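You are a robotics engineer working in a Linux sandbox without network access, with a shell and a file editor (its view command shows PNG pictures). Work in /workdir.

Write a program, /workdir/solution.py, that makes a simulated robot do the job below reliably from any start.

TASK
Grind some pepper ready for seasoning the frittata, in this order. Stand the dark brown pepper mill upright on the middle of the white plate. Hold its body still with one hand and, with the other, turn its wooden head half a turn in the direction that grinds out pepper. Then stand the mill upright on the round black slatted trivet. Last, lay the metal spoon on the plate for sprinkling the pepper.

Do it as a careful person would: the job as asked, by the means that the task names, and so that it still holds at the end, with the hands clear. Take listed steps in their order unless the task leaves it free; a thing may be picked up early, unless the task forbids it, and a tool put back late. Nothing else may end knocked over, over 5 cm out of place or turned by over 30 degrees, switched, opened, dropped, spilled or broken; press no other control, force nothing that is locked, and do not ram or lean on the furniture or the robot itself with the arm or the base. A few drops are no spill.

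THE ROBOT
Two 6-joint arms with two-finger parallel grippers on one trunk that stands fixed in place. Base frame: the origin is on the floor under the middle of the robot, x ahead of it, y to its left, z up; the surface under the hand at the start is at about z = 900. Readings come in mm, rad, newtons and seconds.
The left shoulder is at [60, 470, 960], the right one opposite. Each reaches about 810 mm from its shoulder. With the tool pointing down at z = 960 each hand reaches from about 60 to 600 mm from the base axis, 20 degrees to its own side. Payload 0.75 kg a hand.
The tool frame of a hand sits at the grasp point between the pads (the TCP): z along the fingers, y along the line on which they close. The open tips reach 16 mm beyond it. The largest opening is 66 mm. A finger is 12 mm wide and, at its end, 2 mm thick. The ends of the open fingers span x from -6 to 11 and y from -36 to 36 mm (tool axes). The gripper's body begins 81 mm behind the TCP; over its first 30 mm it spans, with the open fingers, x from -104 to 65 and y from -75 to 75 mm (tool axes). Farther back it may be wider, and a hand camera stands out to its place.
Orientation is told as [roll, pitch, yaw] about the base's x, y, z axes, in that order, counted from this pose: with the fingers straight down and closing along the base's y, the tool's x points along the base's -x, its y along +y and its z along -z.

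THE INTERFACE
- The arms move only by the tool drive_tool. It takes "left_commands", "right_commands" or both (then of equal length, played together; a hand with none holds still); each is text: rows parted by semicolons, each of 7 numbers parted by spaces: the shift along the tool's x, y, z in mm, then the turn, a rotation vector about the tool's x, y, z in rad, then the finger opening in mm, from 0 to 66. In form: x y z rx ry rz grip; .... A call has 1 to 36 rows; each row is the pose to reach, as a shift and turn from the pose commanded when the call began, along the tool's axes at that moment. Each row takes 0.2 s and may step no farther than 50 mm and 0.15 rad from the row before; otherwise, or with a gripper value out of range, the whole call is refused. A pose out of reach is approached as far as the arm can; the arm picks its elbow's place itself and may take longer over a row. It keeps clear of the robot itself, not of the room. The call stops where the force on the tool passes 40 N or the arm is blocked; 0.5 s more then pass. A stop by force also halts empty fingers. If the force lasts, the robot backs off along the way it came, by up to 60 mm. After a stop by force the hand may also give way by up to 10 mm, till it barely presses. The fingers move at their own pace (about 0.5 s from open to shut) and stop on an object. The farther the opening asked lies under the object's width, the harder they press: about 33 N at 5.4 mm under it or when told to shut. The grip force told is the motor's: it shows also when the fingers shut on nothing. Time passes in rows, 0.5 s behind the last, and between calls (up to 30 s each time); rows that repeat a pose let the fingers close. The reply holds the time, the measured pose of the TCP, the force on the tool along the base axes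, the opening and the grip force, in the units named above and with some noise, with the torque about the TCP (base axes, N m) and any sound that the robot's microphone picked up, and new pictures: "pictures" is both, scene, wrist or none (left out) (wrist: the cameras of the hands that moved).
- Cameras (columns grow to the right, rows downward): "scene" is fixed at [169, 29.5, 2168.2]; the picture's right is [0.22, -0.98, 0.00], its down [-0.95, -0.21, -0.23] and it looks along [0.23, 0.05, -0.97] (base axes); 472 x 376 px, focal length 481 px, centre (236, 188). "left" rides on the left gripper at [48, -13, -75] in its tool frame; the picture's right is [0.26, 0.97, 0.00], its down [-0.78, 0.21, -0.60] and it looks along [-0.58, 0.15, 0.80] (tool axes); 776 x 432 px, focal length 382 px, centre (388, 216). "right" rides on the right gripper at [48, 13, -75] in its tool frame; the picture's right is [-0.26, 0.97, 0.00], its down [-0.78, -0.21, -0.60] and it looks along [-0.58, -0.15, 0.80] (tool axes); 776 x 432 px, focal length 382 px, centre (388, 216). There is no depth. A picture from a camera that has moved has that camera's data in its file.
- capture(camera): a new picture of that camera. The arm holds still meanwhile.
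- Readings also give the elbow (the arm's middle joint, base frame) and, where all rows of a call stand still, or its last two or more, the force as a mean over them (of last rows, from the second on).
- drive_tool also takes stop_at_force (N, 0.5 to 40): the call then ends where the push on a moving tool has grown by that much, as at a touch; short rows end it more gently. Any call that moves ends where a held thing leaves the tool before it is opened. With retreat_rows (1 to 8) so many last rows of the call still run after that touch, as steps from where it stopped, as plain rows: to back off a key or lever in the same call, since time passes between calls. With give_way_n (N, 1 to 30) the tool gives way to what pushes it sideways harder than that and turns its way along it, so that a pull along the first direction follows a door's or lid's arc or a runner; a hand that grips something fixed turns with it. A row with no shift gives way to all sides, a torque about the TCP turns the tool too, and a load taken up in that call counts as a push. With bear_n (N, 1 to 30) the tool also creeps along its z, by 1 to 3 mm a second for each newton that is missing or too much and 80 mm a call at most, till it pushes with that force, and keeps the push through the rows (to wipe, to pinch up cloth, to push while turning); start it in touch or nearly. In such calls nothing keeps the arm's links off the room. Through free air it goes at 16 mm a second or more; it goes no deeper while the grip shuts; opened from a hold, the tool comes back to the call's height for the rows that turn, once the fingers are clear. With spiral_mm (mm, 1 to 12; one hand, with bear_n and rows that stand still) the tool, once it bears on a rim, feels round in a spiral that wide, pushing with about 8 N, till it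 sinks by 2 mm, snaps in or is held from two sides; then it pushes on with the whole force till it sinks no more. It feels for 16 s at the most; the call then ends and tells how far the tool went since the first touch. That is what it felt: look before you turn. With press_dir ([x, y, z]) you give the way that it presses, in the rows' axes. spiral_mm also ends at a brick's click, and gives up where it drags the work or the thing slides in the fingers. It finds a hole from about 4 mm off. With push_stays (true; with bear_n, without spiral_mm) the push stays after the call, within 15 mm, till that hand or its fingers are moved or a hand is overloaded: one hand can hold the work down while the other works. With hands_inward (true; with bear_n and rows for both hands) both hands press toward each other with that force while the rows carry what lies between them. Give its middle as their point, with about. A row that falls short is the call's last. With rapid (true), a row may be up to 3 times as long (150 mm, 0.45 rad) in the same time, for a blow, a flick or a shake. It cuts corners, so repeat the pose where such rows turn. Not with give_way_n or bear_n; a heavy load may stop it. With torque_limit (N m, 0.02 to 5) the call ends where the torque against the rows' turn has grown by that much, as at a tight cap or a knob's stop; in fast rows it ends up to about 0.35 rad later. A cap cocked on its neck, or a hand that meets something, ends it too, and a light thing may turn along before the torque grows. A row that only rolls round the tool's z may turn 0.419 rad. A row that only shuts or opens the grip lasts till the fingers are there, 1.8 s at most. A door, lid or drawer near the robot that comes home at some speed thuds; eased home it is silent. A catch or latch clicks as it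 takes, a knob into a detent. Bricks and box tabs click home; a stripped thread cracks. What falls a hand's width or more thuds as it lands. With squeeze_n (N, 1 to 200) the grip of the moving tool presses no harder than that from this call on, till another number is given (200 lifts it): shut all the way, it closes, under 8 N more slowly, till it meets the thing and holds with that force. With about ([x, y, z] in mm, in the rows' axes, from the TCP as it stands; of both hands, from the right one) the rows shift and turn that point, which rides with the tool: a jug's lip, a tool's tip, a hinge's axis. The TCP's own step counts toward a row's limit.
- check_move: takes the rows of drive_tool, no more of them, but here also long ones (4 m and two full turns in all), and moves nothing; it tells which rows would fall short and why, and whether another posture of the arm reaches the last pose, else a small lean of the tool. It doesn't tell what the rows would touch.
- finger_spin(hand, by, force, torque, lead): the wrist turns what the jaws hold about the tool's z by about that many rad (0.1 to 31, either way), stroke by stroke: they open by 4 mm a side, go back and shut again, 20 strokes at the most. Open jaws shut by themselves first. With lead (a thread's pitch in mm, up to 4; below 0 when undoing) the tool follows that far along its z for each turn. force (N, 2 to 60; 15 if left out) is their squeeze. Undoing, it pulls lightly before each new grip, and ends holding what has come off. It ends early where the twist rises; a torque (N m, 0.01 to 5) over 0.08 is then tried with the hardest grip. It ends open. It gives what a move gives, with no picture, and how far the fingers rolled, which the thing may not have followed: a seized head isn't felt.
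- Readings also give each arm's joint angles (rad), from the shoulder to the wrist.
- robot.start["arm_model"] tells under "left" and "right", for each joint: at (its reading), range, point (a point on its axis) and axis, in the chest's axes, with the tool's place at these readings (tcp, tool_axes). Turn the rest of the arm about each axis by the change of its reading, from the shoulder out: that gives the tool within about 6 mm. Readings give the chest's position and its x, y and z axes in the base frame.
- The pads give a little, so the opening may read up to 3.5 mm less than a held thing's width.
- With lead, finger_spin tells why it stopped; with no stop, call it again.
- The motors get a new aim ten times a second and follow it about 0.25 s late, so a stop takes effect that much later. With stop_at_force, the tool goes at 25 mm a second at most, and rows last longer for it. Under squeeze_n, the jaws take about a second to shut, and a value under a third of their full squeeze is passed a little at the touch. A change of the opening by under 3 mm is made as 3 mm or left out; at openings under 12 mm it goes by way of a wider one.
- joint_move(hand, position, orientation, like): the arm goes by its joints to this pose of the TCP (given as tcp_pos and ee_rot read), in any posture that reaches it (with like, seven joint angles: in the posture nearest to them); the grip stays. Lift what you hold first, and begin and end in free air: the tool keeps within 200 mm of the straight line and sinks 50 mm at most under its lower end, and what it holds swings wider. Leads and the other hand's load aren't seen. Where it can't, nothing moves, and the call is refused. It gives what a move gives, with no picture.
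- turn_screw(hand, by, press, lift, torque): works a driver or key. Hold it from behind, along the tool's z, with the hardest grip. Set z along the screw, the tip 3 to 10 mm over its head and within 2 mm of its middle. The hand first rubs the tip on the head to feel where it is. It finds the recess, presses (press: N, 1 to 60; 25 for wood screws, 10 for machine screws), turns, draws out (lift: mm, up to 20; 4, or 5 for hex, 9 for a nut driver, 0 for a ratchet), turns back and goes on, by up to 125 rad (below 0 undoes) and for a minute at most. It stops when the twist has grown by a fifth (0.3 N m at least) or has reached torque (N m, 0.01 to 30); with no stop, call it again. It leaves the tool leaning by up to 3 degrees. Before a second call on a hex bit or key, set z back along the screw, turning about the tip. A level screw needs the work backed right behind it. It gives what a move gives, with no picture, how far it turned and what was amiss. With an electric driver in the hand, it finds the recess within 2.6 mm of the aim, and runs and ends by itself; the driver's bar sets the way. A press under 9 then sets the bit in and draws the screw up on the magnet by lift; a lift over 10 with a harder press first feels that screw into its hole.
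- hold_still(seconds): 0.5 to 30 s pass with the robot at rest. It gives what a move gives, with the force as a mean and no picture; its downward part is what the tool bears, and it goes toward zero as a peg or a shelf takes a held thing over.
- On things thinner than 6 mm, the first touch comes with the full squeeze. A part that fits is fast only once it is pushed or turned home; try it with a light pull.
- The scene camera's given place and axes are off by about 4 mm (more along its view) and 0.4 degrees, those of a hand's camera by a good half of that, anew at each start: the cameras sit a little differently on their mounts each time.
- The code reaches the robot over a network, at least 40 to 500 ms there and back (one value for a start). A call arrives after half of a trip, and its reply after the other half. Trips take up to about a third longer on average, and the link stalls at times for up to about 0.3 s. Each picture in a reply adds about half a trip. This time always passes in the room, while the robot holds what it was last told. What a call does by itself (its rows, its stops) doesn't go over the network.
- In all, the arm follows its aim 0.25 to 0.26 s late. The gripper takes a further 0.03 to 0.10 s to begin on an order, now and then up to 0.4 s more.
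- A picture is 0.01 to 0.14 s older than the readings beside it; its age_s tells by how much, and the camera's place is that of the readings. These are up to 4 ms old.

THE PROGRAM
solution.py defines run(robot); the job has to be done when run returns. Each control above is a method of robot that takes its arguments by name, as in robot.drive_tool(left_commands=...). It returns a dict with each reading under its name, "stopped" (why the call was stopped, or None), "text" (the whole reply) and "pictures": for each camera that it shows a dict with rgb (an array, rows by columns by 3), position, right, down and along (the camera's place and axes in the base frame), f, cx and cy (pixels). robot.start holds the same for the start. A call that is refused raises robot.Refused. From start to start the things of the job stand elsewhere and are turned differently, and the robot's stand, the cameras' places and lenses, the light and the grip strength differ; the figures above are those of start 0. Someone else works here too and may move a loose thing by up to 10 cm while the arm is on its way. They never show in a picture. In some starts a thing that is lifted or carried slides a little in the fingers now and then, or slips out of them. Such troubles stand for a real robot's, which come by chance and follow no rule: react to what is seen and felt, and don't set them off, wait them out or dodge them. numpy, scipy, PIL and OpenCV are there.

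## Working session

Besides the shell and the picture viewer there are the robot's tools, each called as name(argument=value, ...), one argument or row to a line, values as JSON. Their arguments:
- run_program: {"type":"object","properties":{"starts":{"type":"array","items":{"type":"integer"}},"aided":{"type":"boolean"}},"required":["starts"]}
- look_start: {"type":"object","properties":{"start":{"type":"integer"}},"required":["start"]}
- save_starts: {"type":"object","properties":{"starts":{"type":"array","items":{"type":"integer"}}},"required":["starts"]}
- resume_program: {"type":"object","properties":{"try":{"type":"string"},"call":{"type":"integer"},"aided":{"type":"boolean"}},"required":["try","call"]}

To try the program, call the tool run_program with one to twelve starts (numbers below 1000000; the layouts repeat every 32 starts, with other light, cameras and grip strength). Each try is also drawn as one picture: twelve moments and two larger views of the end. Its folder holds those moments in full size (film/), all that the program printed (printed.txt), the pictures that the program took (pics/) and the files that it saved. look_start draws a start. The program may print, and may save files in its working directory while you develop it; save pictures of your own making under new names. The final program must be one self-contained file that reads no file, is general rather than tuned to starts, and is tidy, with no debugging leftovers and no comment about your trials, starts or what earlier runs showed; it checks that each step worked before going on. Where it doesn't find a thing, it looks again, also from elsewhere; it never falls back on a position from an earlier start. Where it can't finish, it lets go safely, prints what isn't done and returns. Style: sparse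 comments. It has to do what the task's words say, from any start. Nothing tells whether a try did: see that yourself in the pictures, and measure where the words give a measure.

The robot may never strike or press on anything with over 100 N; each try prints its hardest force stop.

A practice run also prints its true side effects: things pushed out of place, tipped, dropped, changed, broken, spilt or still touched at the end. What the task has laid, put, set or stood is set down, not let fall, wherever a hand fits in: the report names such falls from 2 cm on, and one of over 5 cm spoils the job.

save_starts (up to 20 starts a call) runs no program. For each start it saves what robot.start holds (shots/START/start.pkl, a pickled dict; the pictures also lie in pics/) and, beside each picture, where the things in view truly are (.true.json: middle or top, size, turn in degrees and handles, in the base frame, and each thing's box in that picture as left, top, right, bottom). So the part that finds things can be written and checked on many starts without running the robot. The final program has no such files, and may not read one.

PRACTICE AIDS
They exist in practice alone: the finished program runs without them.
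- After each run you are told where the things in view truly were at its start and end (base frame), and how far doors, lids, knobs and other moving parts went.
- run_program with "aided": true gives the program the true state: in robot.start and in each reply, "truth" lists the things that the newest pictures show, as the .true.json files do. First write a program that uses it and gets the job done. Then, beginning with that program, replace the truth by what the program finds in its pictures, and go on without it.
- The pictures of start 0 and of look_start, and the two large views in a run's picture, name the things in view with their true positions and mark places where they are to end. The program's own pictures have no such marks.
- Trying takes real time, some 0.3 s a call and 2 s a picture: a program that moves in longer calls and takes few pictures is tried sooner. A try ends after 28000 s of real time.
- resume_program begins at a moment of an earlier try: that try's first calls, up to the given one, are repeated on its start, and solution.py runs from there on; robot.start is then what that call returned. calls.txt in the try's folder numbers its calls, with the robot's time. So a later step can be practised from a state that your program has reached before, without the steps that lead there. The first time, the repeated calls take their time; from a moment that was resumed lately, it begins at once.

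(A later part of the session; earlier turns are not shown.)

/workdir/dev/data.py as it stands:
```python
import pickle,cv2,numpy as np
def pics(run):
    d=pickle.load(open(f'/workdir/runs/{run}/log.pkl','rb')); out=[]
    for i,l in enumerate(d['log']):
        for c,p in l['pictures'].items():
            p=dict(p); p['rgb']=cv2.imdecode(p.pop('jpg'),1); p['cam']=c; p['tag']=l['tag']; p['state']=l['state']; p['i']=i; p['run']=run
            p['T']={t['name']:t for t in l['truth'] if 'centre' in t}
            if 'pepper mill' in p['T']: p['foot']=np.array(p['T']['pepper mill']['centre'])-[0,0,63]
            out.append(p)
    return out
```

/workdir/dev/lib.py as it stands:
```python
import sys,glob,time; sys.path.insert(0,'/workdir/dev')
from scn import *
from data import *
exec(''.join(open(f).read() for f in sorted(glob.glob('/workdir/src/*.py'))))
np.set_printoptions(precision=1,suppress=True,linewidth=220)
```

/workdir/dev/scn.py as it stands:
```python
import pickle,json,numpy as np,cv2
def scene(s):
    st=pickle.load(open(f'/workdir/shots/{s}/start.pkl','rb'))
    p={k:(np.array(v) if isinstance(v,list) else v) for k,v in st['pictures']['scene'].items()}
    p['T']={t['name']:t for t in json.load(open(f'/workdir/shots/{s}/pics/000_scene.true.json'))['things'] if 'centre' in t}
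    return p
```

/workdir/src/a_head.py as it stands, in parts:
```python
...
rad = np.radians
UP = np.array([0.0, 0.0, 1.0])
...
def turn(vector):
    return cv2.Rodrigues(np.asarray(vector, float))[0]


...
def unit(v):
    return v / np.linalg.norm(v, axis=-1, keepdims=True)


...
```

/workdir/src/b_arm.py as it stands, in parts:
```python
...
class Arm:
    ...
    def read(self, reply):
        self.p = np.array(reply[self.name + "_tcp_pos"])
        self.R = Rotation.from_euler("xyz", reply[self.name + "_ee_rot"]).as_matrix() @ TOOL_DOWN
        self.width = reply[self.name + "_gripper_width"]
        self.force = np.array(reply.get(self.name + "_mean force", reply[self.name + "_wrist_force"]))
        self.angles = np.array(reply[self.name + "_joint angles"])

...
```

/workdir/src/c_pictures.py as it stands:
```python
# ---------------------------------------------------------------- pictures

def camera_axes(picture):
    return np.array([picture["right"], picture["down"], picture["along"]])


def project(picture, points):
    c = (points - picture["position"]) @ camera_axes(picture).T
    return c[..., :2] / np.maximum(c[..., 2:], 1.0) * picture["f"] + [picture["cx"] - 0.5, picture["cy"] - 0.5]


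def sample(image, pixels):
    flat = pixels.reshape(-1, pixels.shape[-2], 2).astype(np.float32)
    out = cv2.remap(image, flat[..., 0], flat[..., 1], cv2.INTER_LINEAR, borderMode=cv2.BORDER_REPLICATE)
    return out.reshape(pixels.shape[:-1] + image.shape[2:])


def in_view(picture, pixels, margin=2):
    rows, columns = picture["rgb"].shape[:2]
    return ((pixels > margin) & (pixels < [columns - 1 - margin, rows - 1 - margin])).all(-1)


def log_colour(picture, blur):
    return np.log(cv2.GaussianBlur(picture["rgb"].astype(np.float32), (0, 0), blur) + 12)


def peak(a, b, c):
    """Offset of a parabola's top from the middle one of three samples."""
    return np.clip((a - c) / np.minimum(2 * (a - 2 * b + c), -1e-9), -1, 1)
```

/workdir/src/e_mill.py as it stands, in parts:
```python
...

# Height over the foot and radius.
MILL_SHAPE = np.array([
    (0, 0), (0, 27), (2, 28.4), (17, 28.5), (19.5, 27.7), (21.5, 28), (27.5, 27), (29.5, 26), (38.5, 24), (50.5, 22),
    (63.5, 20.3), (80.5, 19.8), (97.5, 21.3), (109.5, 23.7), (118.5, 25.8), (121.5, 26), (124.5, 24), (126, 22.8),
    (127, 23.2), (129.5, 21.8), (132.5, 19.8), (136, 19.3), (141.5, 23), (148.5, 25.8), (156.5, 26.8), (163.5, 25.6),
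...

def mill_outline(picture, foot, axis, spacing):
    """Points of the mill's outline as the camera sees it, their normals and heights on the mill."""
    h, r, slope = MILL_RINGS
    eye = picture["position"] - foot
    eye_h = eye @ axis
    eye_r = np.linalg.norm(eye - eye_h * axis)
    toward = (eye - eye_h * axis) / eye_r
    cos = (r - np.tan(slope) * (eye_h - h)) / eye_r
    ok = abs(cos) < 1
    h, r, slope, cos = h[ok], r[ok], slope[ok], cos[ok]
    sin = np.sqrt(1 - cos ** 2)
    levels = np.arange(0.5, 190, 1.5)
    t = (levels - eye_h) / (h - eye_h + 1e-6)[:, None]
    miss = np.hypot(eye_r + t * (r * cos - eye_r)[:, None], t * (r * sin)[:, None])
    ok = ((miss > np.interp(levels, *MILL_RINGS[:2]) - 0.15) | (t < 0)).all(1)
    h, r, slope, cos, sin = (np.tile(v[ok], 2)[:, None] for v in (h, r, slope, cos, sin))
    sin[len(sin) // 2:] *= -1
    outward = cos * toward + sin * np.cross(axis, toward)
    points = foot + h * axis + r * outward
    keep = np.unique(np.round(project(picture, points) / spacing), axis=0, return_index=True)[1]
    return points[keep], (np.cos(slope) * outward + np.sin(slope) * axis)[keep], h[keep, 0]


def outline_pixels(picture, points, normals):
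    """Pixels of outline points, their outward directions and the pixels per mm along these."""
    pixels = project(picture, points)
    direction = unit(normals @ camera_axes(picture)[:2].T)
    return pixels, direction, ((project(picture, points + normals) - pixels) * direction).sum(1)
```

```bash
cd /workdir && python3 - <<'E'
s=open('/workdir/src/e_mill.py').read()
i=s.index('def outline_pixels')
s=s[:i]+'''def brownness(colour):
    red, yellow = colour[..., 0] - colour[..., 1], colour[..., 1] - colour[..., 2]
    return ramp(red, 0.24, 0.36) * ramp(red, 0.74, 0.62) * ramp(yellow - 0.5 * red, -0.06, 0.04)


def search_mill(picture, foot, axis, slack, sway):
    """Poses drawn round the guess and narrowed to those that show brown within an edge."""
    colour = log_colour(picture, 1.5)
    brown = brownness(colour)
    slopes = np.dstack([cv2.Sobel(colour[..., 1:], -1, dx, 1 - dx) / 8 for dx in (1, 0)])
    random = np.random.default_rng(0)
    spread = np.r_[slack, sway]
    steps = random.normal(size=(3000, 6))
    middle, best = foot + 100 * axis, np.zeros(6)
    for _ in range(7):
        now = turn(best[3:]) @ axis
        points, normals, heights = mill_outline(picture, middle + best[:3] - 100 * now, now, 70)
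        radii = points - (middle + best[:3] + (heights[:, None] - 100) * now)
        direction = unit(normals @ camera_axes(picture)[:2].T)
        change = steps * spread - best
        moved = points + change[:, None, :3] + np.cross(change[:, None, 3:], points - middle - best[:3])
        edge, inner, outer = (project(picture, moved + radii * t) for t in (0, -0.45, 0.3))
        slope = sample(slopes, edge)
        across = np.linalg.norm(slope[..., :2] * direction[:, :1] + slope[..., 2:] * direction[:, 1:], axis=-1)
        inside = sample(brown, inner)
        score = inside * (1.3 + 1.5 * ramp(across, 0.01, 0.07) - sample(brown, outer)) - 0.3
        score = (score * in_view(picture, edge)).mean(1) - 0.008 * (steps ** 2).sum(1)
        elite = steps[np.argsort(-score)[:40]]
        best = elite[0] * spread
        jitter = elite[random.integers(40, size=(2, 900))]
        steps = np.r_[elite, elite[random.integers(12, size=900)] + 0.5 * (jitter[0] - jitter[1])]
    axis = turn(best[3:]) @ axis
    return middle + best[:3] - 100 * axis, axis


def see_mill(picture, foot, axis=UP, slack=10.0, sway=rad(3)):
    """Fit the mill's outline near a guess that is good to about slack and sway."""
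    slack, sway = slack * np.ones(3) + 0.01, sway * np.ones(3) + 1e-4
    guess, guess_axis = foot + 100 * axis, axis
    foot, axis = search_mill(picture, foot, axis, slack, sway)
    colour = log_colour(picture, 0.8)
    size = np.clip(picture["f"] / np.linalg.norm(guess - picture["position"]), 0.5, 3) ** 0.5
    for width in size * np.array([4, 3, 2.5, 2, 2]):
        points, normals, heights = mill_outline(picture, foot, axis, 200)
        pixels = project(picture, points)
        direction = unit(normals @ camera_axes(picture)[:2].T)
        gain = ((project(picture, points + normals) - pixels) * direction).sum(1)
        offsets = np.arange(-int(2 * width) - 3, int(2 * width) + 4) / 2
        profile = sample(colour, pixels[:, None] + offsets[:, None] * direction[:, None])
        change, offsets = np.linalg.norm(profile[:, 2:] - profile[:, :-2], axis=-1), offsets[1:-1]
        rows, k = np.arange(len(points)), (change * np.exp(-0.5 * (offsets / width) ** 2))[:, 1:-1].argmax(1) + 1
        miss = offsets[k] + 0.5 * peak(change[rows, k - 1], change[rows, k], change[rows, k + 1])
        shown = in_view(picture, pixels, 4)
        trust = ramp(change[rows, k], 0.02, 0.12) * shown
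        middle = foot + 100 * axis
        jacobian = np.c_[normals, np.cross(points - middle, normals)] * gain[:, None]
        prior = 6 / np.r_[slack, sway] ** 2
        strayed = np.r_[middle - guess, np.cross(guess_axis, axis)]
        x = np.zeros(6)
        for _ in range(8):
            weight = trust / (1 + (2.5 * (miss - jacobian @ x) / width) ** 2) ** 2
            x = np.linalg.solve(jacobian.T @ (jacobian * weight[:, None]) + np.diag(prior),
                                jacobian.T @ (weight * miss) - prior * strayed)
        axis = turn(x[3:]) @ axis
        foot = middle + x[:3] - 100 * axis
    if shown.sum() < 20:
        return Mill(foot, axis, 0.0)
    inner = project(picture, (points + 2 * (foot + heights[:, None] * axis)) / 3)
    brown = sample(brownness(colour), inner[None])[0]
    return Mill(foot, axis, float(weight[shown].mean() * brown[shown].mean()))


'''
s=s.replace("def mill_outline(picture, foot, axis, spacing):","def mill_outline(picture, foot, axis, count):")
s=s.replace("""    keep = np.unique(np.round(project(picture, points) / spacing), axis=0, return_index=True)[1]
""","""    pixels = project(picture, points)
    spacing = 3 * np.linalg.norm(np.ptp(pixels, axis=0)) / count + 1e-6
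    keep = np.unique(np.round(pixels / spacing), axis=0, return_index=True)[1]
""")
s=s.replace("# Height over the foot and radius.",'Mill = namedtuple("Mill", "foot axis score")\n\n# Height over the foot and radius.')
s=s.replace("(38.5, 24), (50.5, 22),\n    (63.5, 20.3), (80.5, 19.8), (97.5, 21.3), (109.5, 23.7)","(38.5, 23.7), (50.5, 21.7),\n    (63.5, 20.1), (80.5, 19.7), (97.5, 21.1), (109.5, 23.4)")
open('/workdir/src/e_mill.py','w').write(s)
E
cat >> src/c_pictures.py <<'E'
def ramp(value, low, high):
    return np.clip((value - low) / (high - low), 0, 1)


E
cat > dev/t_mill.py <<'E'
exec(open('/workdir/dev/lib.py').read())
def draw(p,m,col=(0,255,0),im=None):
    im=p['rgb'][...,::-1].copy() if im is None else im
    for q in project(p,mill_outline(p,m.foot,m.axis,200)[0]): cv2.circle(im,tuple(np.round(q).astype(int).tolist()),1,col,-1)
    return im
rs=np.random.default_rng(1)
for r in ['007_start1','008_start3','008_start4','008_start10','008_start19']:
    ims=[]
    for p in pics(r):
        t0=time.time(); m=see_mill(p,p['foot']*1.,UP,15,rad(3)); t=time.time()-t0
        e=[]
        for k in range(3):
            m2=see_mill(p,p['foot']+rs.normal(size=3)*10,UP,15,rad(3)); e.append(np.linalg.norm(m2.foot+100*m2.axis-m.foot-100*m.axis))
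        print(r[4:],p['cam'][0],p['i'],'%.2f'%m.score,'d %3.0f'%np.linalg.norm(p['position']-m.foot-100*UP),m.foot+100*m.axis-p['foot']-100*UP,np.degrees(m.axis[:2]),np.array(e),'%.2f'%t)
        ims.append(cv2.resize(draw(p,m)[::-1,::-1],None,fx=.5,fy=.5,interpolation=cv2.INTER_AREA))
    while len(ims)%5: ims.append(ims[0]*0)
    cv2.imwrite(f'view/m_{r}.png',np.vstack([np.hstack(ims[i:i+5]) for i in range(0,len(ims),5)]))
E
python3 dev/t_mill.py
```

```text
start1 l 3 0.49 d 266 [ 1.1 -3.8 -7.6] [-0.2  0.1] [0.3 1.  0.1] 0.15
start1 l 5 0.54 d 213 [ 1.1 -4.5 -6. ] [-0.3  0.2] [0.3 0.2 0.3] 0.12
start1 l 7 0.55 d 183 [-0.1 -6.4 -4.8] [ 0.1 -0.2] [0.1 0.  0.1] 0.13
start1 l 9 0.48 d 142 [-0.2 -6.  -3.5] [ 0.8 -0.5] [0.8 0.2 0.1] 0.12
start1 l 11 0.27 d 104 [ 4.1 -6.6  2.7] [1.7 0.4] [66.2  7.2  0.9] 0.13
start1 l 13 0.23 d 118 [12.5 -9.3  7.9] [0.3 2.1] [6.3 1.9 5.2] 0.13
start1 l 15 0.17 d 123 [ 15.6 -12.6  12.9] [-0.8  0.7] [29.8  7.4  8.1] 0.12
start1 l 17 0.18 d 114 [  6.9 -10.2  10. ] [0.9 0.1] [2.5 4.1 6. ] 0.12
start1 l 26 0.16 d 114 [  6.5 -11.   12.2] [ 1.8 -0.7] [9.5 0.5 1.5] 0.12
start1 l 28 0.48 d 142 [-1.8 -4.6 -4.5] [0.3 0.1] [0.  0.3 0.3] 0.13
start1 l 30 0.58 d 204 [-0.3 -3.8 -6.1] [-0.3  0.4] [0.  0.1 0.1] 0.12
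start1 l 32 0.40 d 236 [ 0.3  1.2 -6.8] [ 0.3 -0.6] [0.5 0.3 0.2] 0.12
start1 l 34 0.39 d 231 [ 0.4  2.8 -4.3] [-0.1 -0.5] [0.5 0.1 0.2] 0.12
start1 l 36 0.48 d 214 [-0.5  4.1  0.4] [-0.2 -0.5] [0.  0.4 0.4] 0.12
start1 l 38 0.47 d 218 [0.7 2.7 0.9] [-0.2 -0.4] [0.1 0.2 0.1] 0.12
start1 l 40 0.53 d 216 [-0.8  4.1  0.7] [-0.3 -0.4] [0.  0.1 0.1] 0.12
start1 l 42 0.47 d 215 [-1.3  6.3  0.1] [-0.1 -0.4] [0.2 0.1 0.5] 0.12
start1 l 44 0.41 d 276 [ 1.6  3.6 -5.5] [-0.  -0.7] [0.9 0.4 0.3] 0.12
start1 r 46 0.44 d 260 [ 2.4 -4.7  2.2] [-0.1 -1.7] [0.1 0.1 0.1] 0.12
start1 r 48 0.51 d 210 [ 3.8 -5.5  2.2] [-0.3 -2. ] [4.8 2.5 3.3] 0.12
start1 r 50 0.55 d 176 [12.4 -1.3  8.4] [ 1.3 -1.5] [1.7 3.9 0.2] 0.12
start1 r 52 0.51 d 150 [13.  -1.4 10.6] [ 0.8 -2.2] [6.2 0.1 3.5] 0.12
start3 r 3 0.57 d 265 [ 0.9  0.1 10.1] [-0.5 -3.1] [0.1 0.2 0.2] 0.12
start3 r 5 0.58 d 212 [-1.  -1.5  8.7] [-1.2 -3.6] [0.6 0.1 0. ] 0.12
start3 r 7 0.59 d 184 [-2.3 -0.   9.4] [-1.  -3.9] [0.1 0.1 0.1] 0.12
start3 r 9 0.45 d 161 [13.1  4.  18.8] [ 1.1 -5.5] [20.   0.3  2.3] 0.13
start3 r 11 0.33 d 141 [21.8 12.7 41.7] [ 1.2 -1.7] [12.9  8.7 16.3] 0.12
start3 r 13 0.29 d 109 [10.1  4.5  2.8] [ 0.3 -1.6] [68.1 14.6 17.3] 0.12
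start3 r 15 0.30 d 105 [9.3 5.9 0.4] [1.3 0.2] [61.6  4.7  7.7] 0.12
start3 r 17 0.39 d 109 [ 2.7  5.2 17.3] [ 0.4 -3.3] [7.2 1.2 4.6] 0.12
start3 r 26 0.47 d 115 [ 4.9  1.9 15.5] [ 0.5 -5.6] [0.5 0.6 0.2] 0.12
start3 r 28 0.38 d 153 [ 4.3  3.8 16. ] [ 2.4 -4.4] [15.8  9.8 15.9] 0.12
start3 r 30 0.56 d 206 [-4.8  6.7  9.9] [-0.7 -4.5] [0.1 0.5 0.2] 0.12
start3 r 32 0.44 d 239 [0.9 5.6 7.5] [-0.4 -2.7] [0.2 0.2 0.1] 0.12
start3 r 34 0.37 d 232 [1.1 7.  6.5] [-1.6 -2.8] [0.3 0.6 0.6] 0.12
start3 r 36 0.35 d 223 [ 5.4  9.9 -3.1] [-0.1 -2. ] [0.  0.1 7.5] 0.12
start3 r 38 0.35 d 221 [0.  7.4 5.3] [-1.7 -2.9] [0.  0.1 0. ] 0.12
start3 r 40 0.35 d 218 [-0.7  8.4  5.2] [-2.1 -2.6] [0.1 0.4 0. ] 0.12
start3 r 42 0.28 d 223 [ 5.9 10.2 -3.2] [-0.1 -2.5] [1.3 0.1 0.7] 0.12
start3 r 44 0.40 d 278 [3.8 6.5 5.9] [-1.6 -2.2] [0.8 0.1 0.2] 0.12
start3 l 46 0.39 d 265 [-18.   -8.3   3.3] [-6.1 -0.9] [0.3 0.3 0.2] 0.12
start3 l 48 0.42 d 214 [-18.3  -8.8   2.7] [-6.5 -0.9] [1.3 1.3 1.4] 0.13
start3 l 50 0.56 d 173 [-21.6  -7.9   2. ] [-7.  -0.6] [0.3 0.4 0.5] 0.12
start3 l 52 0.55 d 142 [-21.5  -6.4   0.9] [-7.1 -0.9] [0.2 0.  0.2] 0.12
start4 l 3 0.45 d 265 [-2.2 -7.6  1.9] [-2.2 -2.3] [0.1 0.3 0.1] 0.12
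start4 l 5 0.47 d 211 [-2.7 -6.   1.9] [-2.6 -2.3] [0.2 0.1 0.9] 0.12
start4 l 7 0.39 d 185 [-0.9 -5.   2.8] [-3.5 -2.7] [0.1 0.2 0.3] 0.12
start4 l 9 0.25 d 125 [-8.6 -0.1 -0.2] [ 1.7 -6.1] [28.6 65.3  0.6] 0.12
start4 l 11 0.29 d 153 [ 43.6 -33.   12.4] [-3.  -0.7] [ 3.3  2.4 15.8] 0.13
start4 l 13 0.20 d 133 [14.5 -4.6 41.7] [-1.2 -0.2] [ 4.2 49.6  9.9] 0.12
start4 l 15 0.34 d 132 [ 32.3 -23.2  -4. ] [-1.  2.] [ 0.4 43.7 42. ] 0.13
start4 l 17 0.16 d 116 [ 9.5 -6.1 26.9] [-0.3 -1.5] [4.2 2.3 0.5] 0.12
start4 l 26 0.32 d 131 [ 27.4 -38.2  -4.7] [ 1.4 -0. ] [40.3  7.1 47.5] 0.12
start4 l 28 0.45 d 143 [-2.7 -2.5  1.9] [-3.6 -1.7] [1.8 1.8 0.1] 0.12
start4 l 30 0.49 d 202 [-2.7 -5.2  1.3] [-3.6 -1.2] [0.1 0.  0.1] 0.12
start4 l 32 0.39 d 235 [-2.2 -5.   1.2] [-2.4 -0.8] [0.1 0.  1.4] 0.13
start4 l 34 0.40 d 235 [-0.8 -4.9  2.5] [-2.2  0.2] [0.1 0.6 0.3] 0.12
start4 l 36 0.46 d 215 [ 0.1 -3.8  3.5] [-1.7  0.8] [0.1 0.  0.2] 0.12
start4 l 38 0.34 d 236 [  9.8  -7.8 -14.7] [-0.6 -2.5] [20.6 20.6  0.4] 0.12
start4 l 40 0.45 d 214 [ 1.  -3.2  3.9] [-1.9  0.6] [0. 0. 0.] 0.11
start4 l 42 0.41 d 219 [ 0.7 -2.8  3.5] [-1.3  0.6] [0.  0.  0.1] 0.12
start4 l 44 0.44 d 278 [-1.8 -8.6  0.8] [-1.4  0.1] [0.1 0.1 0.1] 0.11
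start4 r 46 0.42 d 268 [-9.5 10.8  3.7] [-3.3  0.2] [0.3 0.3 0.1] 0.12
start4 r 48 0.40 d 216 [-10.6  14.4   1.7] [-1.9  1.9] [2.6 3.6 2.5] 0.11
start4 r 50 0.51 d 174 [-22.2  16.3   7.2] [-0.6  0.8] [0.5 4.7 0.5] 0.11
start4 r 52 0.51 d 161 [-16.5  21.5   8.7] [-3.7 -4.2] [9.  8.7 0.3] 0.11
start10 l 3 0.45 d 262 [ 2.4 -1.9 -6.2] [ 0.9 -0.1] [0.1 0.2 0.3] 0.12
start10 l 5 0.31 d 237 [ 22.4 -16.7   0.8] [-1.  -0.7] [23.9 24.1 25.3] 0.12
start10 l 7 0.60 d 179 [ 3.3 -0.3 -4.5] [ 0.7 -0.2] [1.5 4.5 0.2] 0.12
start10 l 9 0.57 d 141 [ 6.9 -3.5 -0.4] [ 0.5 -1. ] [2.2 3.7 4.7] 0.11
start10 l 11 0.21 d 138 [ 22.2 -15.5  37.1] [-1.4 -3.6] [38.6  0.1  3.5] 0.11
start10 l 13 0.26 d 137 [ 24.4 -13.3  29.6] [-1.1  0.9] [ 3.3 35.3 12.6] 0.12
start10 l 15 0.23 d 129 [ 21.8 -11.8  21.1] [-0.6  1.1] [8.4 4.1 9.1] 0.12
start10 l 17 0.23 d 130 [ 16.9 -16.1  25. ] [-1.7 -0.1] [15.7  3.9 18.9] 0.12
start10 l 26 0.31 d 104 [ 8.8 -4.5  3.6] [2.6 0.2] [33.1 28.5 35.9] 0.12
start10 l 28 0.45 d 145 [ 4.5 -1.6 -3.1] [0.5 0.3] [0.3 0.6 0.9] 0.11
start10 l 30 0.53 d 206 [ 3.9 -1.5 -4.3] [-0.5  0.9] [0.1 0.2 0. ] 0.12
start10 l 32 0.45 d 238 [ 0.1 -2.2 -5.5] [0.5 0.3] [0.3 0.2 0.1] 0.12
start10 l 34 0.43 d 232 [-3.   0.1 -2.9] [0.3 0.5] [0.1 0.2 0.2] 0.11
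start10 l 36 0.43 d 214 [-4.2  1.1  0.4] [0.2 0.7] [0.2 0.1 0.1] 0.11
start10 l 38 0.23 d 241 [  6.   -7.8 -17.4] [-0.1 -0.4] [21.5  5.  20.7] 0.10
start10 l 40 0.40 d 217 [-3.8  1.   0.6] [0.1 0.7] [0.4 0.3 0. ] 0.11
start10 l 42 0.34 d 212 [-3.6  2.7  0.9] [0.5 0.9] [0.1 0.2 0.2] 0.10
start10 l 44 0.44 d 273 [-4.  -0.2 -3.4] [0.5 0.6] [0.2 0.4 0.2] 0.11
start10 r 46 0.40 d 261 [-10.1   4.5  -1.5] [-2.7  1.2] [0.5 0.3 0.5] 0.11
start10 r 48 0.49 d 211 [-12.3   5.7  -1.5] [-3.5  0.4] [23.1 23.   6.8] 0.11
start10 r 50 0.45 d 174 [-14.7  12.3   1.3] [-1.7  0.8] [1.7 4.5 2.6] 0.11
start10 r 52 0.49 d 142 [-13.4  11.5   3. ] [-1.4  1.1] [0.1 0.4 0.3] 0.10
start19 r 3 0.47 d 269 [ 1.5  7.6 -0.9] [-1.9  1.5] [0.3 0.4 0.5] 0.11
start19 r 5 0.58 d 215 [ 0.2  9.2 -0.6] [-2.4  1.1] [ 0.4 24.5  0.1] 0.11
start19 r 7 0.59 d 188 [-1.4 12.7  1. ] [-2.8  0.8] [0.1 0.1 0.2] 0.11
start19 r 9 0.34 d 168 [13.7 18.8 14.4] [-1.3 -0.1] [2.8 2.6 0.4] 0.11
start19 r 11 0.28 d 150 [23.6 28.5 42.5] [-1.1  3.1] [ 3.9  8.4 12. ] 0.11
start19 r 13 0.26 d 123 [22.8 17.5  5.8] [1.  2.3] [ 4.1 15.7 41.8] 0.11
start19 r 15 0.23 d 130 [26.  16.7 10.2] [0.1 0.4] [27.5 20.4  7.6] 0.12
start19 r 17 0.45 d 115 [ 6.3 11.7  9.3] [ 0.8 -2.2] [ 6.8 35.7  0.5] 0.12
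start19 r 26 0.44 d 115 [ 4.5 12.8  9.4] [ 0.4 -0.5] [ 0.3 34.   4.1] 0.11
start19 r 28 0.43 d 151 [ 1.5 14.4  6.3] [-0.   0.3] [0.5 5.6 3. ] 0.11
start19 r 30 0.52 d 211 [-0.  12.1 -0.2] [-2.6 -0.3] [ 0.5 21.7  1.7] 0.12
start19 r 32 0.45 d 243 [ 5.7  4.  -2.5] [-1.7  1.1] [0.1 0.6 0.2] 0.12
start19 r 34 0.43 d 240 [ 7.6  1.9 -2.8] [-2.4  1. ] [0.1 0.6 0.2] 0.11
start19 r 36 0.37 d 218 [ 6.2 -0.  -1.3] [-2.6  0.5] [0.1 0.1 0. ] 0.11
start19 r 38 0.37 d 226 [ 6.9  1.3 -0.6] [-2.4 -0.3] [15.6 17.9 17.6] 0.12
start19 r 40 0.38 d 221 [ 7.   0.2 -0.9] [-2.5  0.6] [0.3 0.3 0.3] 0.11
start19 r 42 0.35 d 230 [10.8 -0.6 -7.1] [-1.1  0.8] [6.8 7.  7.2] 0.11
start19 r 44 0.45 d 283 [ 8.6  1.5 -3.8] [-2.1  1. ] [0.3 0.7 0.1] 0.11
start19 l 46 0.42 d 263 [ 7.8  2.9 -7. ] [1.1 0.4] [0.1 0.4 0.1] 0.12
start19 l 48 0.48 d 214 [11.5  2.5 -5.1] [0.5 1. ] [0.2 0.1 0.3] 0.12
start19 l 50 0.50 d 174 [18.6  5.  -1.6] [-0.2  0.5] [0.3 0.1 1.1] 0.12
start19 l 52 0.43 d 146 [17.   5.9 -2.1] [0.5 0.2] [0.9 8.3 7.7] 0.12
```

```bash
cd /workdir && cat >> dev/lib.py <<'E'
def draw(p,m,col=(0,255,0),im=None):
    im=p['rgb'][...,::-1].copy() if im is None else im
    for q in project(p,mill_outline(p,m.foot,m.axis,200)[0]): cv2.circle(im,tuple(np.round(q).astype(int).tolist()),1,col,-1)
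    return im
def tile(ims,cols,name,scale=1):
    ims=[cv2.resize(np.ascontiguousarray(i),None,fx=scale,fy=scale,interpolation=cv2.INTER_AREA) for i in ims]
    h,w=max(i.shape[0] for i in ims),max(i.shape[1] for i in ims)
    ims=[np.pad(i,((0,h-i.shape[0]),(0,w-i.shape[1]),(0,0))) for i in ims]
    while len(ims)%cols: ims.append(ims[0]*0)
    cv2.imwrite(f'/workdir/view/{name}.png',np.vstack([np.hstack(ims[i:i+cols]) for i in range(0,len(ims),cols)]))
E
python3 - <<'E'
exec(open('/workdir/dev/lib.py').read())
ims=[]
for r,i in [('008_start10',5),('008_start19',9),('008_start4',9),('008_start4',52),('008_start4',38),('008_start10',13)]:
    p=[p for p in pics(r) if p['i']==i][0]
    m=see_mill(p,p['foot']*1.,UP,15,rad(3))
    ims.append(draw(p,m)[::-1,::-1][:,180:620])
tile(ims,3,'a',1.4)
E
```

```text
(no output)
```

View /workdir/view/a.png

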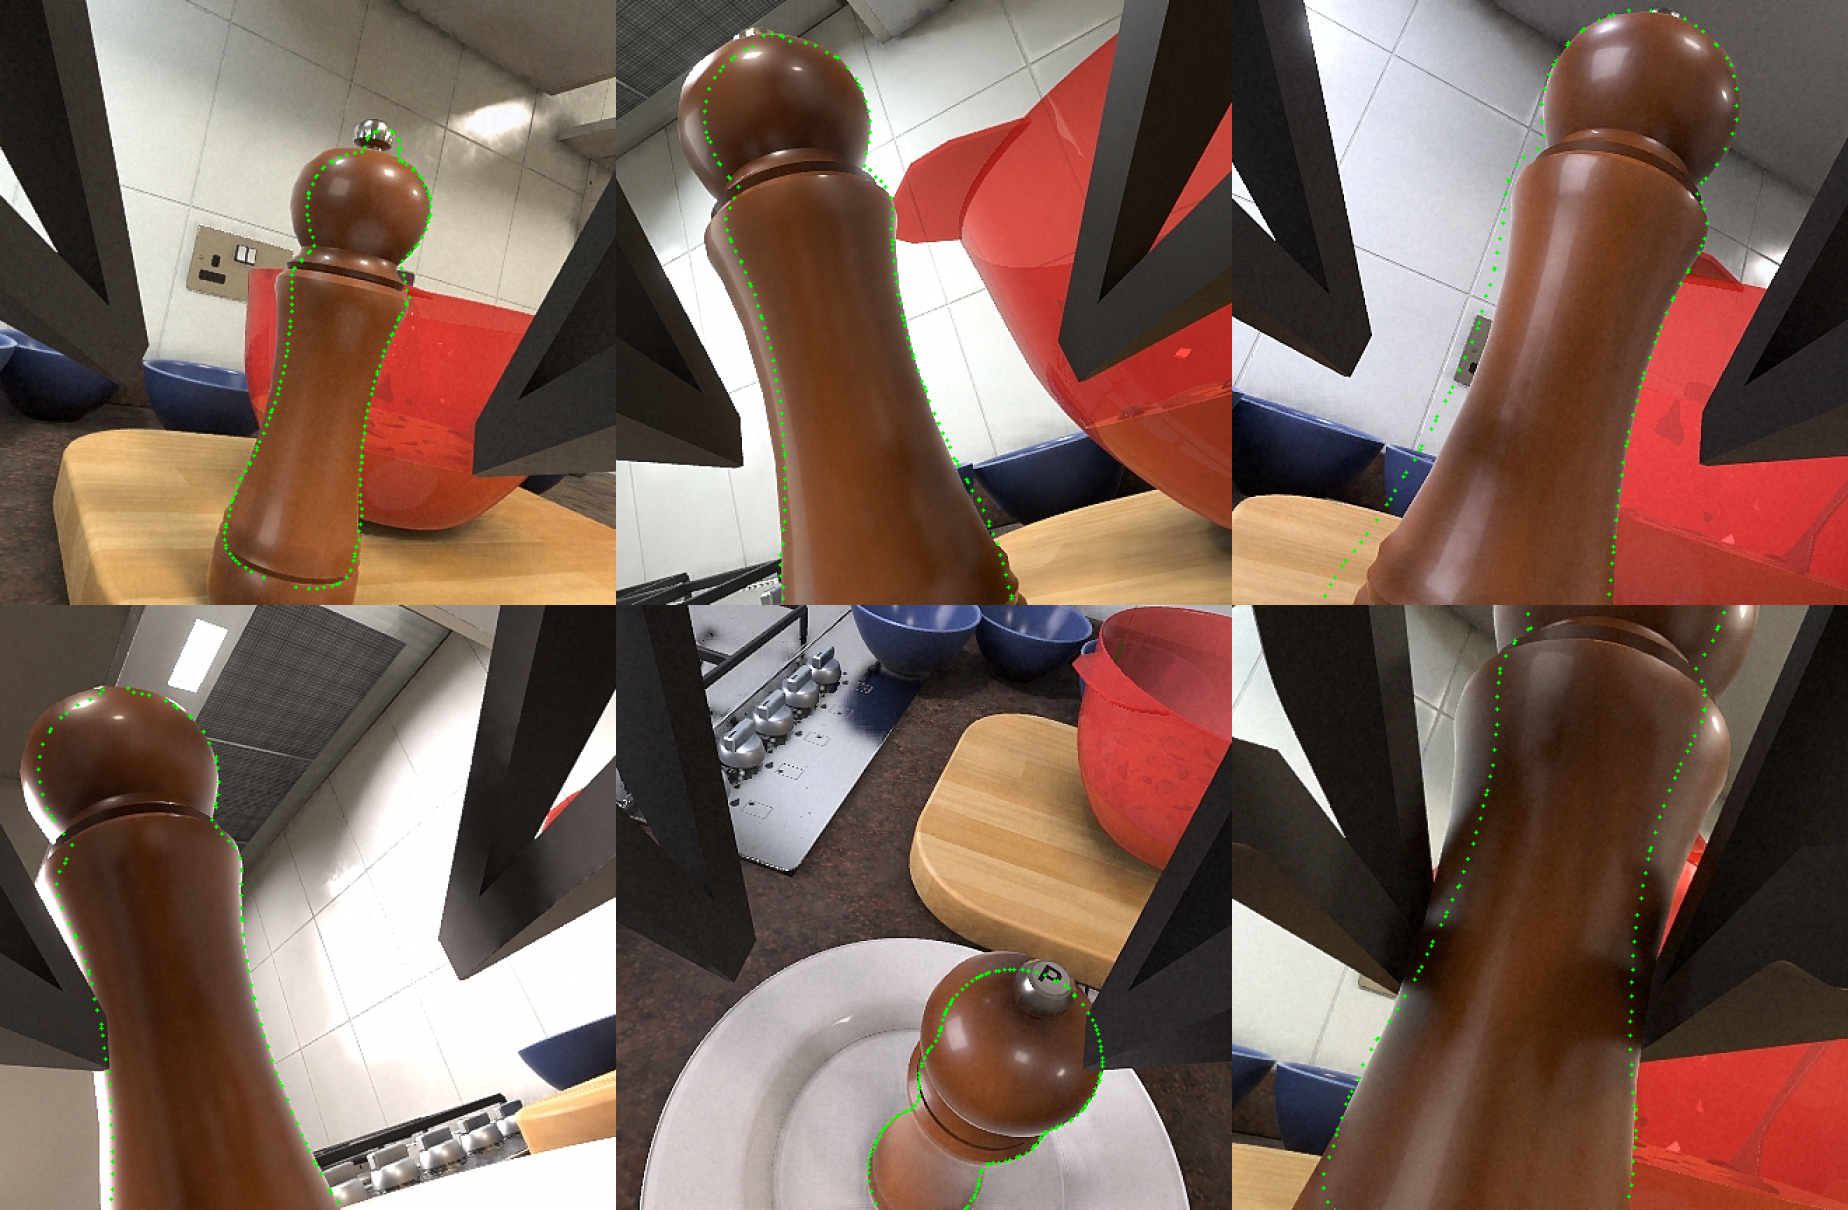

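```bash
cd /workdir && python3 - <<'E'
s=open('/workdir/src/e_mill.py').read()
i=s.index('def search_mill')
s=s[:i]+'''def shift_to_brown(picture, brown, foot, axis, reach):
    """Move a guess across the view to where it is brown inside and not outside."""
    points, _, heights = mill_outline(picture, foot, axis, 80)
    centres = foot + heights[:, None] * axis
    axes = camera_axes(picture)
    span = np.linspace(-reach, reach, 41)
    shifts = np.stack(np.meshgrid(span, span), -1).reshape(-1, 2) @ axes[:2]
    score = -0.1 * (shifts ** 2).sum(1) / reach ** 2
    for out, weight in ((0.2, 0.5), (0.7, 0.5), (1.3, -0.7)):
        pixels = project(picture, centres + out * (points - centres) + shifts[:, None])
        score += weight * ((sample(brown, pixels) - 0.35) * in_view(picture, pixels)).mean(1)
    return foot + shifts[score.argmax()]


def see_mill(picture, foot, axis=UP, slack=10.0, sway=rad(3)):
    """Fit the mill's outline near a guess that is good to about slack and sway."""
    slack, sway = slack * np.ones(3) + 0.01, sway * np.ones(3) + 1e-4
    guess, guess_axis = foot + 100 * axis, axis
    colour = log_colour(picture, 0.7)
    brown = brownness(log_colour(picture, 1.2))
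    zoom = picture["f"] / np.linalg.norm(guess - picture["position"])
    if slack.max() > 5:
        foot = shift_to_brown(picture, brown, foot, axis, 3 * slack.max())
    prior = 1 / np.r_[slack, sway] ** 2
    random = np.random.default_rng(0)
    for width in np.array([1, 0.6, 0.3, 0.1, 0.1]) * min(3 * slack.max(), 18) * zoom + 3:
        points, normals, heights = mill_outline(picture, foot, axis, 200)
        pixels = project(picture, points)
        shown = in_view(picture, pixels, 3)
        if shown.sum() < 20:
            return Mill(foot, axis, 0.0)
        points, normals, heights, pixels = points[shown], normals[shown], heights[shown], pixels[shown]
        direction = unit(normals @ camera_axes(picture)[:2].T)
        gain = ((project(picture, points + normals) - pixels) * direction).sum(1)
        offsets, strength = edges_along(colour, pixels, direction, width)
        strength *= 1 - 0.6 * sample(brown, pixels[:, None] + (offsets[:, None] + 3) * direction[:, None])
        middle = foot + 100 * axis
        jacobian = np.c_[normals, np.cross(points - middle, normals)] * gain[:, None]
        strayed = np.r_[middle - guess, np.cross(guess_axis, axis)]
        x, agreement = agree(jacobian, offsets, strength, prior, strayed, random)
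        axis = turn(x[3:]) @ axis
        foot = middle + x[:3] - 100 * axis
    inner = project(picture, (points + 2 * (foot + heights[:, None] * axis)) / 3)
    return Mill(foot, axis, float(agreement * np.sqrt(sample(brown, inner[None]).mean())))


'''
open('/workdir/src/e_mill.py','w').write(s)
E
cat >> src/c_pictures.py <<'E'
def edges_along(colour, pixels, direction, width):
    """Offsets along lines through the pixels, and how much of a sharp edge crosses there."""
    offsets = np.arange(-int(2 * width) - 4, int(2 * width) + 5) / 2
    lines = pixels[:, None] + offsets[:, None] * direction[:, None]
    beside = (direction[:, ::-1] * [1, -1])[:, None]
    profile = sum(sample(colour, lines + k * beside) for k in (-1.5, 0, 1.5)) / 3
    slope = profile[:, 2:] - profile[:, :-2]
    light = slope.mean(-1, keepdims=True)
    change = np.linalg.norm(2.5 * slope - 1.5 * light, axis=-1)
    top = (change[:, 1:-1] >= change[:, :-2]) & (change[:, 1:-1] > change[:, 2:])
    return offsets[2:-2], top * ramp(change[:, 1:-1], 0.03, 0.2)


def agree(jacobian, offsets, strength, prior, strayed, random):
    """The change of pose that puts most lines on an edge, and the share of lines that agree."""
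    count, rows = len(strength), np.arange(len(strength))
    blur = 0.7 + 0.05 * offsets[-1]
    support = ndimage.gaussian_filter1d(strength, 2 * blur, axis=1, mode="constant") * 5 * blur
    support = np.pad(np.minimum(support, 1), ((0, 0), (1, 1)))
    odds = np.cumsum(strength ** 2 + 1e-6, axis=1)
    chosen = random.integers(count, size=(1000, 7))
    drawn = (odds[chosen] < random.random((1000, 7, 1)) * odds[chosen, -1:]).sum(-1)
    a, b = jacobian[chosen].transpose(0, 2, 1), offsets[drawn][..., None]
    trials = np.linalg.solve(a @ jacobian[chosen] + np.diag(prior), a @ b - (prior * strayed)[:, None])[..., 0]
    trials = np.r_[trials, np.zeros((1, len(prior)))]
    index = np.clip(np.round(2 * (trials @ jacobian.T - offsets[0])).astype(int) + 1, 0, len(offsets) + 1)
    x = trials[(support[rows, index].mean(1) - 0.01 * (trials + strayed) ** 2 @ prior).argmax()]
    for _ in range(8):
        pull = strength * np.exp(-0.5 * ((offsets - (jacobian @ x)[:, None]) / (1.3 * blur)) ** 2)
        weight, miss = pull.max(1), offsets[pull.argmax(1)]
        x = np.linalg.solve(jacobian.T @ (jacobian * weight[:, None]) + np.diag(5 * prior),
                            jacobian.T @ (weight * miss) - 5 * prior * strayed)
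    return x, weight.mean()


E
python3 dev/t_mill.py > view/o.txt; awk '{print}' view/o.txt | cut -c1-90
```

```text
start1 l 3 0.74 d 263 [-0.2 -2.9 -7.7] [ 0.6 -0.5] [0.2 0.2 0.1] 0.06
start1 l 5 0.77 d 211 [ 0.3 -3.8 -6.3] [-0.  0.] [0.1 0.1 0.1] 0.06
start1 l 7 0.80 d 180 [-1.5 -5.7 -5.2] [ 0.9 -0.6] [0.2 0.1 0.1] 0.05
start1 l 9 0.79 d 141 [-0.4 -6.  -3.5] [ 0.9 -0.6] [0.1 0.1 0.1] 0.06
start1 l 11 0.66 d 101 [ 0.2 -5.6 -1. ] [-0.2 -0. ] [0.1 0.2 0.5] 0.05
start1 l 13 0.68 d 101 [-0.4 -5.9 -1.7] [-0.1 -0.2] [0.3 0.1 0. ] 0.05
start1 l 15 0.67 d  99 [ 0.3 -5.9 -1.2] [ 0.6 -0.5] [0.2 0.  0.1] 0.05
start1 l 17 0.66 d 100 [-0.5 -3.3 -3. ] [-0.1  0. ] [0.1 0.1 0. ] 0.05
start1 l 26 0.63 d 101 [-1.7 -4.  -2.3] [-0.3  0.4] [0.1 0.1 0.1] 0.06
start1 l 28 0.72 d 142 [-1.6 -5.  -3.6] [ 0.3 -0.4] [0.1 0.2 0.1] 0.06
start1 l 30 0.79 d 205 [-0.3 -4.  -6.1] [-0.5  0.6] [0.1 0.  0.1] 0.06
start1 l 32 0.69 d 237 [ 1.3 -0.3 -7.3] [ 0.7 -1.3] [0.1 0.1 0.2] 0.06
start1 l 34 0.63 d 231 [ 0.8  2.6 -4.1] [ 0.2 -0.8] [0.3 0.5 0.4] 0.06
start1 l 36 0.71 d 215 [-0.2  3.8 -1.3] [-0.3 -0.6] [0.6 0.3 0.2] 0.06
start1 l 38 0.72 d 218 [0.9 2.8 0.6] [-0.2 -0.5] [1.  0.8 0.1] 0.06
start1 l 40 0.72 d 216 [-0.8  4.1  0.3] [-0.2 -0.5] [0.1 0.2 0.3] 0.05
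start1 l 42 0.69 d 219 [-0.8  4.8 -1.5] [-0.6  1.4] [0.2 0.1 0.7] 0.05
start1 l 44 0.69 d 276 [ 1.9  3.3 -5.9] [ 0.5 -1.3] [0.1 0.1 0.2] 0.06
start1 r 46 0.79 d 261 [ 2.6 -4.4  2.1] [-0.  -1.8] [0.3 0.2 0.2] 0.06
start1 r 48 0.79 d 210 [ 4.1 -5.2  2.4] [-0.2 -1.8] [2.3 0.  0.4] 0.06
start1 r 50 0.86 d 171 [ 7.9 -5.6  3.2] [-0.5 -1.8] [0.1 0.  0.3] 0.05
start1 r 52 0.85 d 140 [ 7.1 -6.   4.2] [-0.1 -0.9] [0.  0.1 0. ] 0.06
start3 r 3 0.84 d 265 [ 0.5 -0.1 10.2] [-0.9 -3.3] [0.  0.  0.1] 0.05
start3 r 5 0.84 d 213 [-1.  -1.5  8.5] [-1.6 -3.7] [0.  0.  0.1] 0.06
start3 r 7 0.85 d 185 [-2.3  0.   9.3] [-1.6 -4.2] [0.  0.  0.1] 0.05
start3 r 9 0.86 d 145 [-3.3 -0.7  7.9] [-1.7 -4.3] [0.1 0.3 0.3] 0.05
start3 r 11 0.87 d 103 [-4.6  0.   6.2] [-1.8 -4.3] [0.1 0.1 0.2] 0.05
start3 r 13 0.83 d 102 [-5.   0.6  6.6] [-2.3 -3.7] [0.1 0.  0.1] 0.05
start3 r 15 0.82 d 100 [-5.2  2.2  6.2] [-1.9 -2.2] [0.1 0.  0. ] 0.05
start3 r 17 0.85 d  99 [-6.2  3.4  6.4] [-2.8 -1.7] [0.7 0.8 0.2] 0.05
start3 r 26 0.88 d 104 [-4.1  0.7  6.2] [-1.1 -4. ] [0.1 0.2 0.1] 0.05
start3 r 28 0.84 d 148 [-2.9  1.2  8.8] [-0.7 -4.1] [0.2 0.3 0.3] 0.06
start3 r 30 0.81 d 206 [-5.4  6.2  9.6] [-0.9 -4.6] [0.  0.6 0.5] 0.06
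start3 r 32 0.77 d 239 [0.7 5.5 7.7] [-0.5 -2.8] [0.  0.2 0.1] 0.05
start3 r 34 0.73 d 232 [0.8 6.9 6.7] [-1.7 -2.9] [0.4 0.4 0.2] 0.06
start3 r 36 0.64 d 215 [0.3 7.6 4.7] [-2.2 -2.5] [0.1 0.  0.1] 0.06
start3 r 38 0.63 d 221 [0.1 7.5 4.9] [-1.6 -2.8] [0.1 0.1 0.2] 0.05
start3 r 40 0.63 d 218 [-0.5  8.6  4.7] [-2.  -2.5] [0.1 0.  0.1] 0.05
start3 r 42 0.60 d 216 [ 1.5 10.5  5.1] [-3.4 -2.7] [1.3 1.2 1.3] 0.05
start3 r 44 0.75 d 277 [3.6 6.4 6. ] [-1.4 -2.2] [1.3 0.2 0.1] 0.05
start3 l 46 0.75 d 267 [-17.7  -8.3   2.9] [-6.5 -0.2] [0.1 0.1 0.2] 0.05
start3 l 48 0.78 d 216 [-18.4  -8.7   2.8] [-7.1  0.5] [0.  0.5 0.3] 0.06
start3 l 50 0.78 d 173 [-21.6  -8.2   2.2] [-7.1 -0.5] [0.3 0.1 0.4] 0.05
start3 l 52 0.79 d 143 [-21.8  -6.2   0.3] [-7.7 -0.4] [1.5 1.5 0.2] 0.05
start4 l 3 0.76 d 266 [-2.2 -7.7  2. ] [-2.4 -2.3] [0.1 0.3 0.2] 0.05
start4 l 5 0.74 d 211 [-2.6 -6.1  1.8] [-2.9 -2.2] [0.4 0.4 0.1] 0.05
start4 l 7 0.72 d 182 [-2.2 -4.5  2.4] [-3.1 -2.8] [0.1 0.3 0.2] 0.05
start4 l 9 0.69 d 143 [-2.4 -4.8  2.4] [-3.  -2.8] [0.  0.  0.1] 0.05
start4 l 11 0.60 d 101 [-2.  -3.1  3. ] [-4.  -2.6] [0.1 0.1 0.1] 0.05
start4 l 13 0.63 d 100 [-1.5 -3.   2.9] [-3.1 -1.8] [14.3  0.5  0.5] 0.05
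start4 l 15 0.64 d  98 [-1.  -2.9  2.2] [-2.4 -1.8] [0.1 0.1 0.2] 0.05
start4 l 17 0.61 d  95 [-0.6 -0.9  1.5] [-1.1  0.4] [1.6 0.1 0.2] 0.05
start4 l 26 0.58 d  96 [-2.9 -1.6  1.4] [-3.7 -1.7] [0.7 0.1 1.2] 0.05
start4 l 28 0.72 d 144 [-2.4 -3.   2.5] [-3.8 -1.9] [0.  0.1 0.2] 0.05
start4 l 30 0.76 d 202 [-3.  -4.9  1.3] [-3.8 -1. ] [0.1 0.  0. ] 0.05
start4 l 32 0.71 d 236 [-1.3 -6.1  0.5] [-2.4 -1.3] [0.2 0.3 0.1] 0.05
start4 l 34 0.65 d 236 [-0.1 -5.4  1.7] [-2.1 -0.2] [0.2 0.1 0.1] 0.05
start4 l 36 0.70 d 215 [ 0.4 -4.1  2.6] [-1.6  0.7] [0.3 0.8 0.5] 0.05
start4 l 38 0.65 d 219 [ 2.5 -3.   2.6] [-2.3 -0. ] [0.9 0.9 0.2] 0.04
start4 l 40 0.69 d 216 [ 1.4 -3.4  2.2] [-1.9  0.5] [0.1 0.  0.2] 0.05
start4 l 42 0.68 d 219 [ 0.7 -2.8  3.3] [-1.3  0.6] [0.1 0.1 0.1] 0.05
start4 l 44 0.70 d 278 [-1.7 -8.6  0.8] [-1.3 -0.1] [0.1 0.2 0.3] 0.05
start4 r 46 0.76 d 268 [-9.7 10.5  3.7] [-3.7 -0.1] [0.4 0.2 0.2] 0.05
start4 r 48 0.78 d 217 [-13.4  10.4   2.5] [-4.1 -1. ] [0.2 0.3 0.4] 0.05
start4 r 50 0.82 d 175 [-24.1  13.5   3.4] [-3.2 -1.2] [14.4 13.9 14.6] 0.05
start4 r 52 0.74 d 144 [-22.3  12.    1.5] [-3.4 -1.2] [0.1 0.2 0.2] 0.05
start10 l 3 0.77 d 262 [ 2.2 -1.6 -6.2] [0.8 0. ] [0.2 0.1 0.3] 0.05
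start10 l 5 0.80 d 213 [ 2.9 -0.9 -5.6] [-0.3  0.7] [0.  0.2 0.3] 0.05
start10 l 7 0.83 d 180 [ 3.5 -0.4 -4.5] [ 0.6 -0.1] [0.1 0.  0.1] 0.05
start10 l 9 0.85 d 138 [ 4.2 -1.  -3. ] [ 0.5 -0.1] [0.2 0.1 0.1] 0.05
start10 l 11 0.82 d 101 [ 3.8 -1.7 -1.7] [-0.6  0.3] [0.  0.1 0.1] 0.04
start10 l 13 0.74 d 100 [ 3.6 -1.9 -1.3] [-0.6  0.2] [0.1 0.1 0.1] 0.04
start10 l 15 0.73 d  99 [ 3.7 -3.  -1.6] [-0.2 -0.5] [0.1 0.1 0. ] 0.05
start10 l 17 0.71 d 100 [ 3.2 -1.3 -1.6] [-1.1  0.4] [17.6  0.1 18.1] 0.04
start10 l 26 0.68 d 101 [ 3.6 -1.7 -1.7] [-0.9  0.8] [0.2 0.1 0.1] 0.05
start10 l 28 0.76 d 147 [ 4.4 -1.9 -2.5] [-0.3  0.5] [0.1 0.1 0.1] 0.05
start10 l 30 0.81 d 206 [ 3.9 -1.4 -4.4] [-0.4  0.8] [0.1 0.1 0.1] 0.05
start10 l 32 0.76 d 236 [-0.2 -1.7 -5.3] [ 1.  -0.4] [0.4 0.3 0.1] 0.05
start10 l 34 0.71 d 232 [-2.8 -0.1 -3. ] [0.5 0.4] [0.3 0.2 0.1] 0.05
start10 l 36 0.70 d 214 [-4.   1.  -0.1] [0.3 0.7] [0.4 0.2 0.1] 0.05
start10 l 38 0.69 d 221 [-2.3 -0.9  1. ] [-0.3  1.1] [0.4 0.8 0. ] 0.04
start10 l 40 0.68 d 218 [-3.7  0.9 -0.3] [0.2 0.7] [0.2 0.3 0.8] 0.05
start10 l 42 0.64 d 212 [-3.6  3.1  0.2] [0.6 0.3] [2.  1.7 0.2] 0.04
start10 l 44 0.72 d 273 [-3.6 -0.6 -3.8] [0.7 0.2] [0.2 0.1 0.2] 0.05
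start10 r 46 0.73 d 266 [-8.6  7.3 -0.6] [-3.4  0.5] [3.6 3.8 0.3] 0.05
start10 r 48 0.79 d 211 [-12.1   6.   -1.2] [-3.7  0.2] [0.1 0.1 0.2] 0.05
start10 r 50 0.82 d 173 [-16.9   9.7  -2.8] [-3.6  0.1] [0.  0.1 0.2] 0.04
start10 r 52 0.82 d 137 [-16.4   8.1  -2.2] [-3.1  0.9] [0.1 0.1 0.2] 0.05
start19 r 3 0.81 d 270 [ 1.3  7.5 -1. ] [-2.4  1.2] [0.1 0.1 0.1] 0.05
start19 r 5 0.83 d 215 [-0.1  9.  -1. ] [-2.5  1.1] [0.1 0.  0.1] 0.05
start19 r 7 0.83 d 188 [-1.6 12.6  0.8] [-3.   0.6] [0.2 0.1 0.1] 0.05
start19 r 9 0.84 d 149 [-1.9 12.   1.2] [-2.7  1. ] [0.2 0.1 0.4] 0.05
start19 r 11 0.85 d 106 [-1.8 10.3  1.3] [-3.1  0.8] [ 0.1 42.8  0.1] 0.05
start19 r 13 0.85 d 105 [-0.6  9.5  1.3] [-2.  -0.6] [ 0.1  0.  29.1] 0.05
start19 r 15 0.83 d 103 [0.1 9.1 0.7] [-0.6 -0.1] [ 0.1 31.5 11.5] 0.05
start19 r 17 0.83 d 105 [-2.3  8.8  0.8] [-1.6 -1.3] [0.1 0.1 0.1] 0.05
start19 r 26 0.86 d 108 [-3.4  9.6  1.9] [-3.1 -0.4] [ 0.  11.5  0. ] 0.06
start19 r 28 0.83 d 147 [-3.4 11.2  1.3] [-2.3  0.2] [0.1 0.3 0.3] 0.05
start19 r 30 0.84 d 210 [-1.1 11.2 -0.5] [-2.8 -0.2] [0.1 0.1 0. ] 0.05
start19 r 32 0.79 d 242 [ 5.4  4.  -2.2] [-1.9  1.2] [0.3 0.6 0. ] 0.05
start19 r 34 0.77 d 240 [ 7.6  1.8 -2.7] [-2.4  0.9] [0.1 0.2 0.1] 0.05
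start19 r 36 0.64 d 218 [ 6.4  0.2 -1.4] [-2.5  0.6] [0.1 0.1 0.1] 0.05
start19 r 38 0.63 d 226 [ 6.9  1.1 -1.3] [-2.2  0.4] [0.1 0.1 0.2] 0.05
start19 r 40 0.65 d 221 [ 7.2  0.3 -1.5] [-2.4  0.7] [0.2 0.1 0.1] 0.05
start19 r 42 0.66 d 225 [ 7.7 -0.7 -2.8] [-2.7  1. ] [0.1 0.1 1.6] 0.05
start19 r 44 0.80 d 283 [ 8.7  1.5 -4.1] [-2.   1.1] [0.1 0.1 0.2] 0.05
start19 l 46 0.75 d 263 [ 7.8  3.  -6.9] [1.  0.4] [0.1 0.2 0.2] 0.05
start19 l 48 0.78 d 214 [11.6  2.4 -5.1] [0.4 1. ] [0.2 0.1 0.1] 0.05
start19 l 50 0.80 d 173 [18.1  5.7 -1.7] [-0.1  0.3] [0.6 0.4 0.7] 0.05
start19 l 52 0.74 d 148 [17.2  5.  -1.1] [0.  0.2] [0.7 0.5 0.5] 0.05
```

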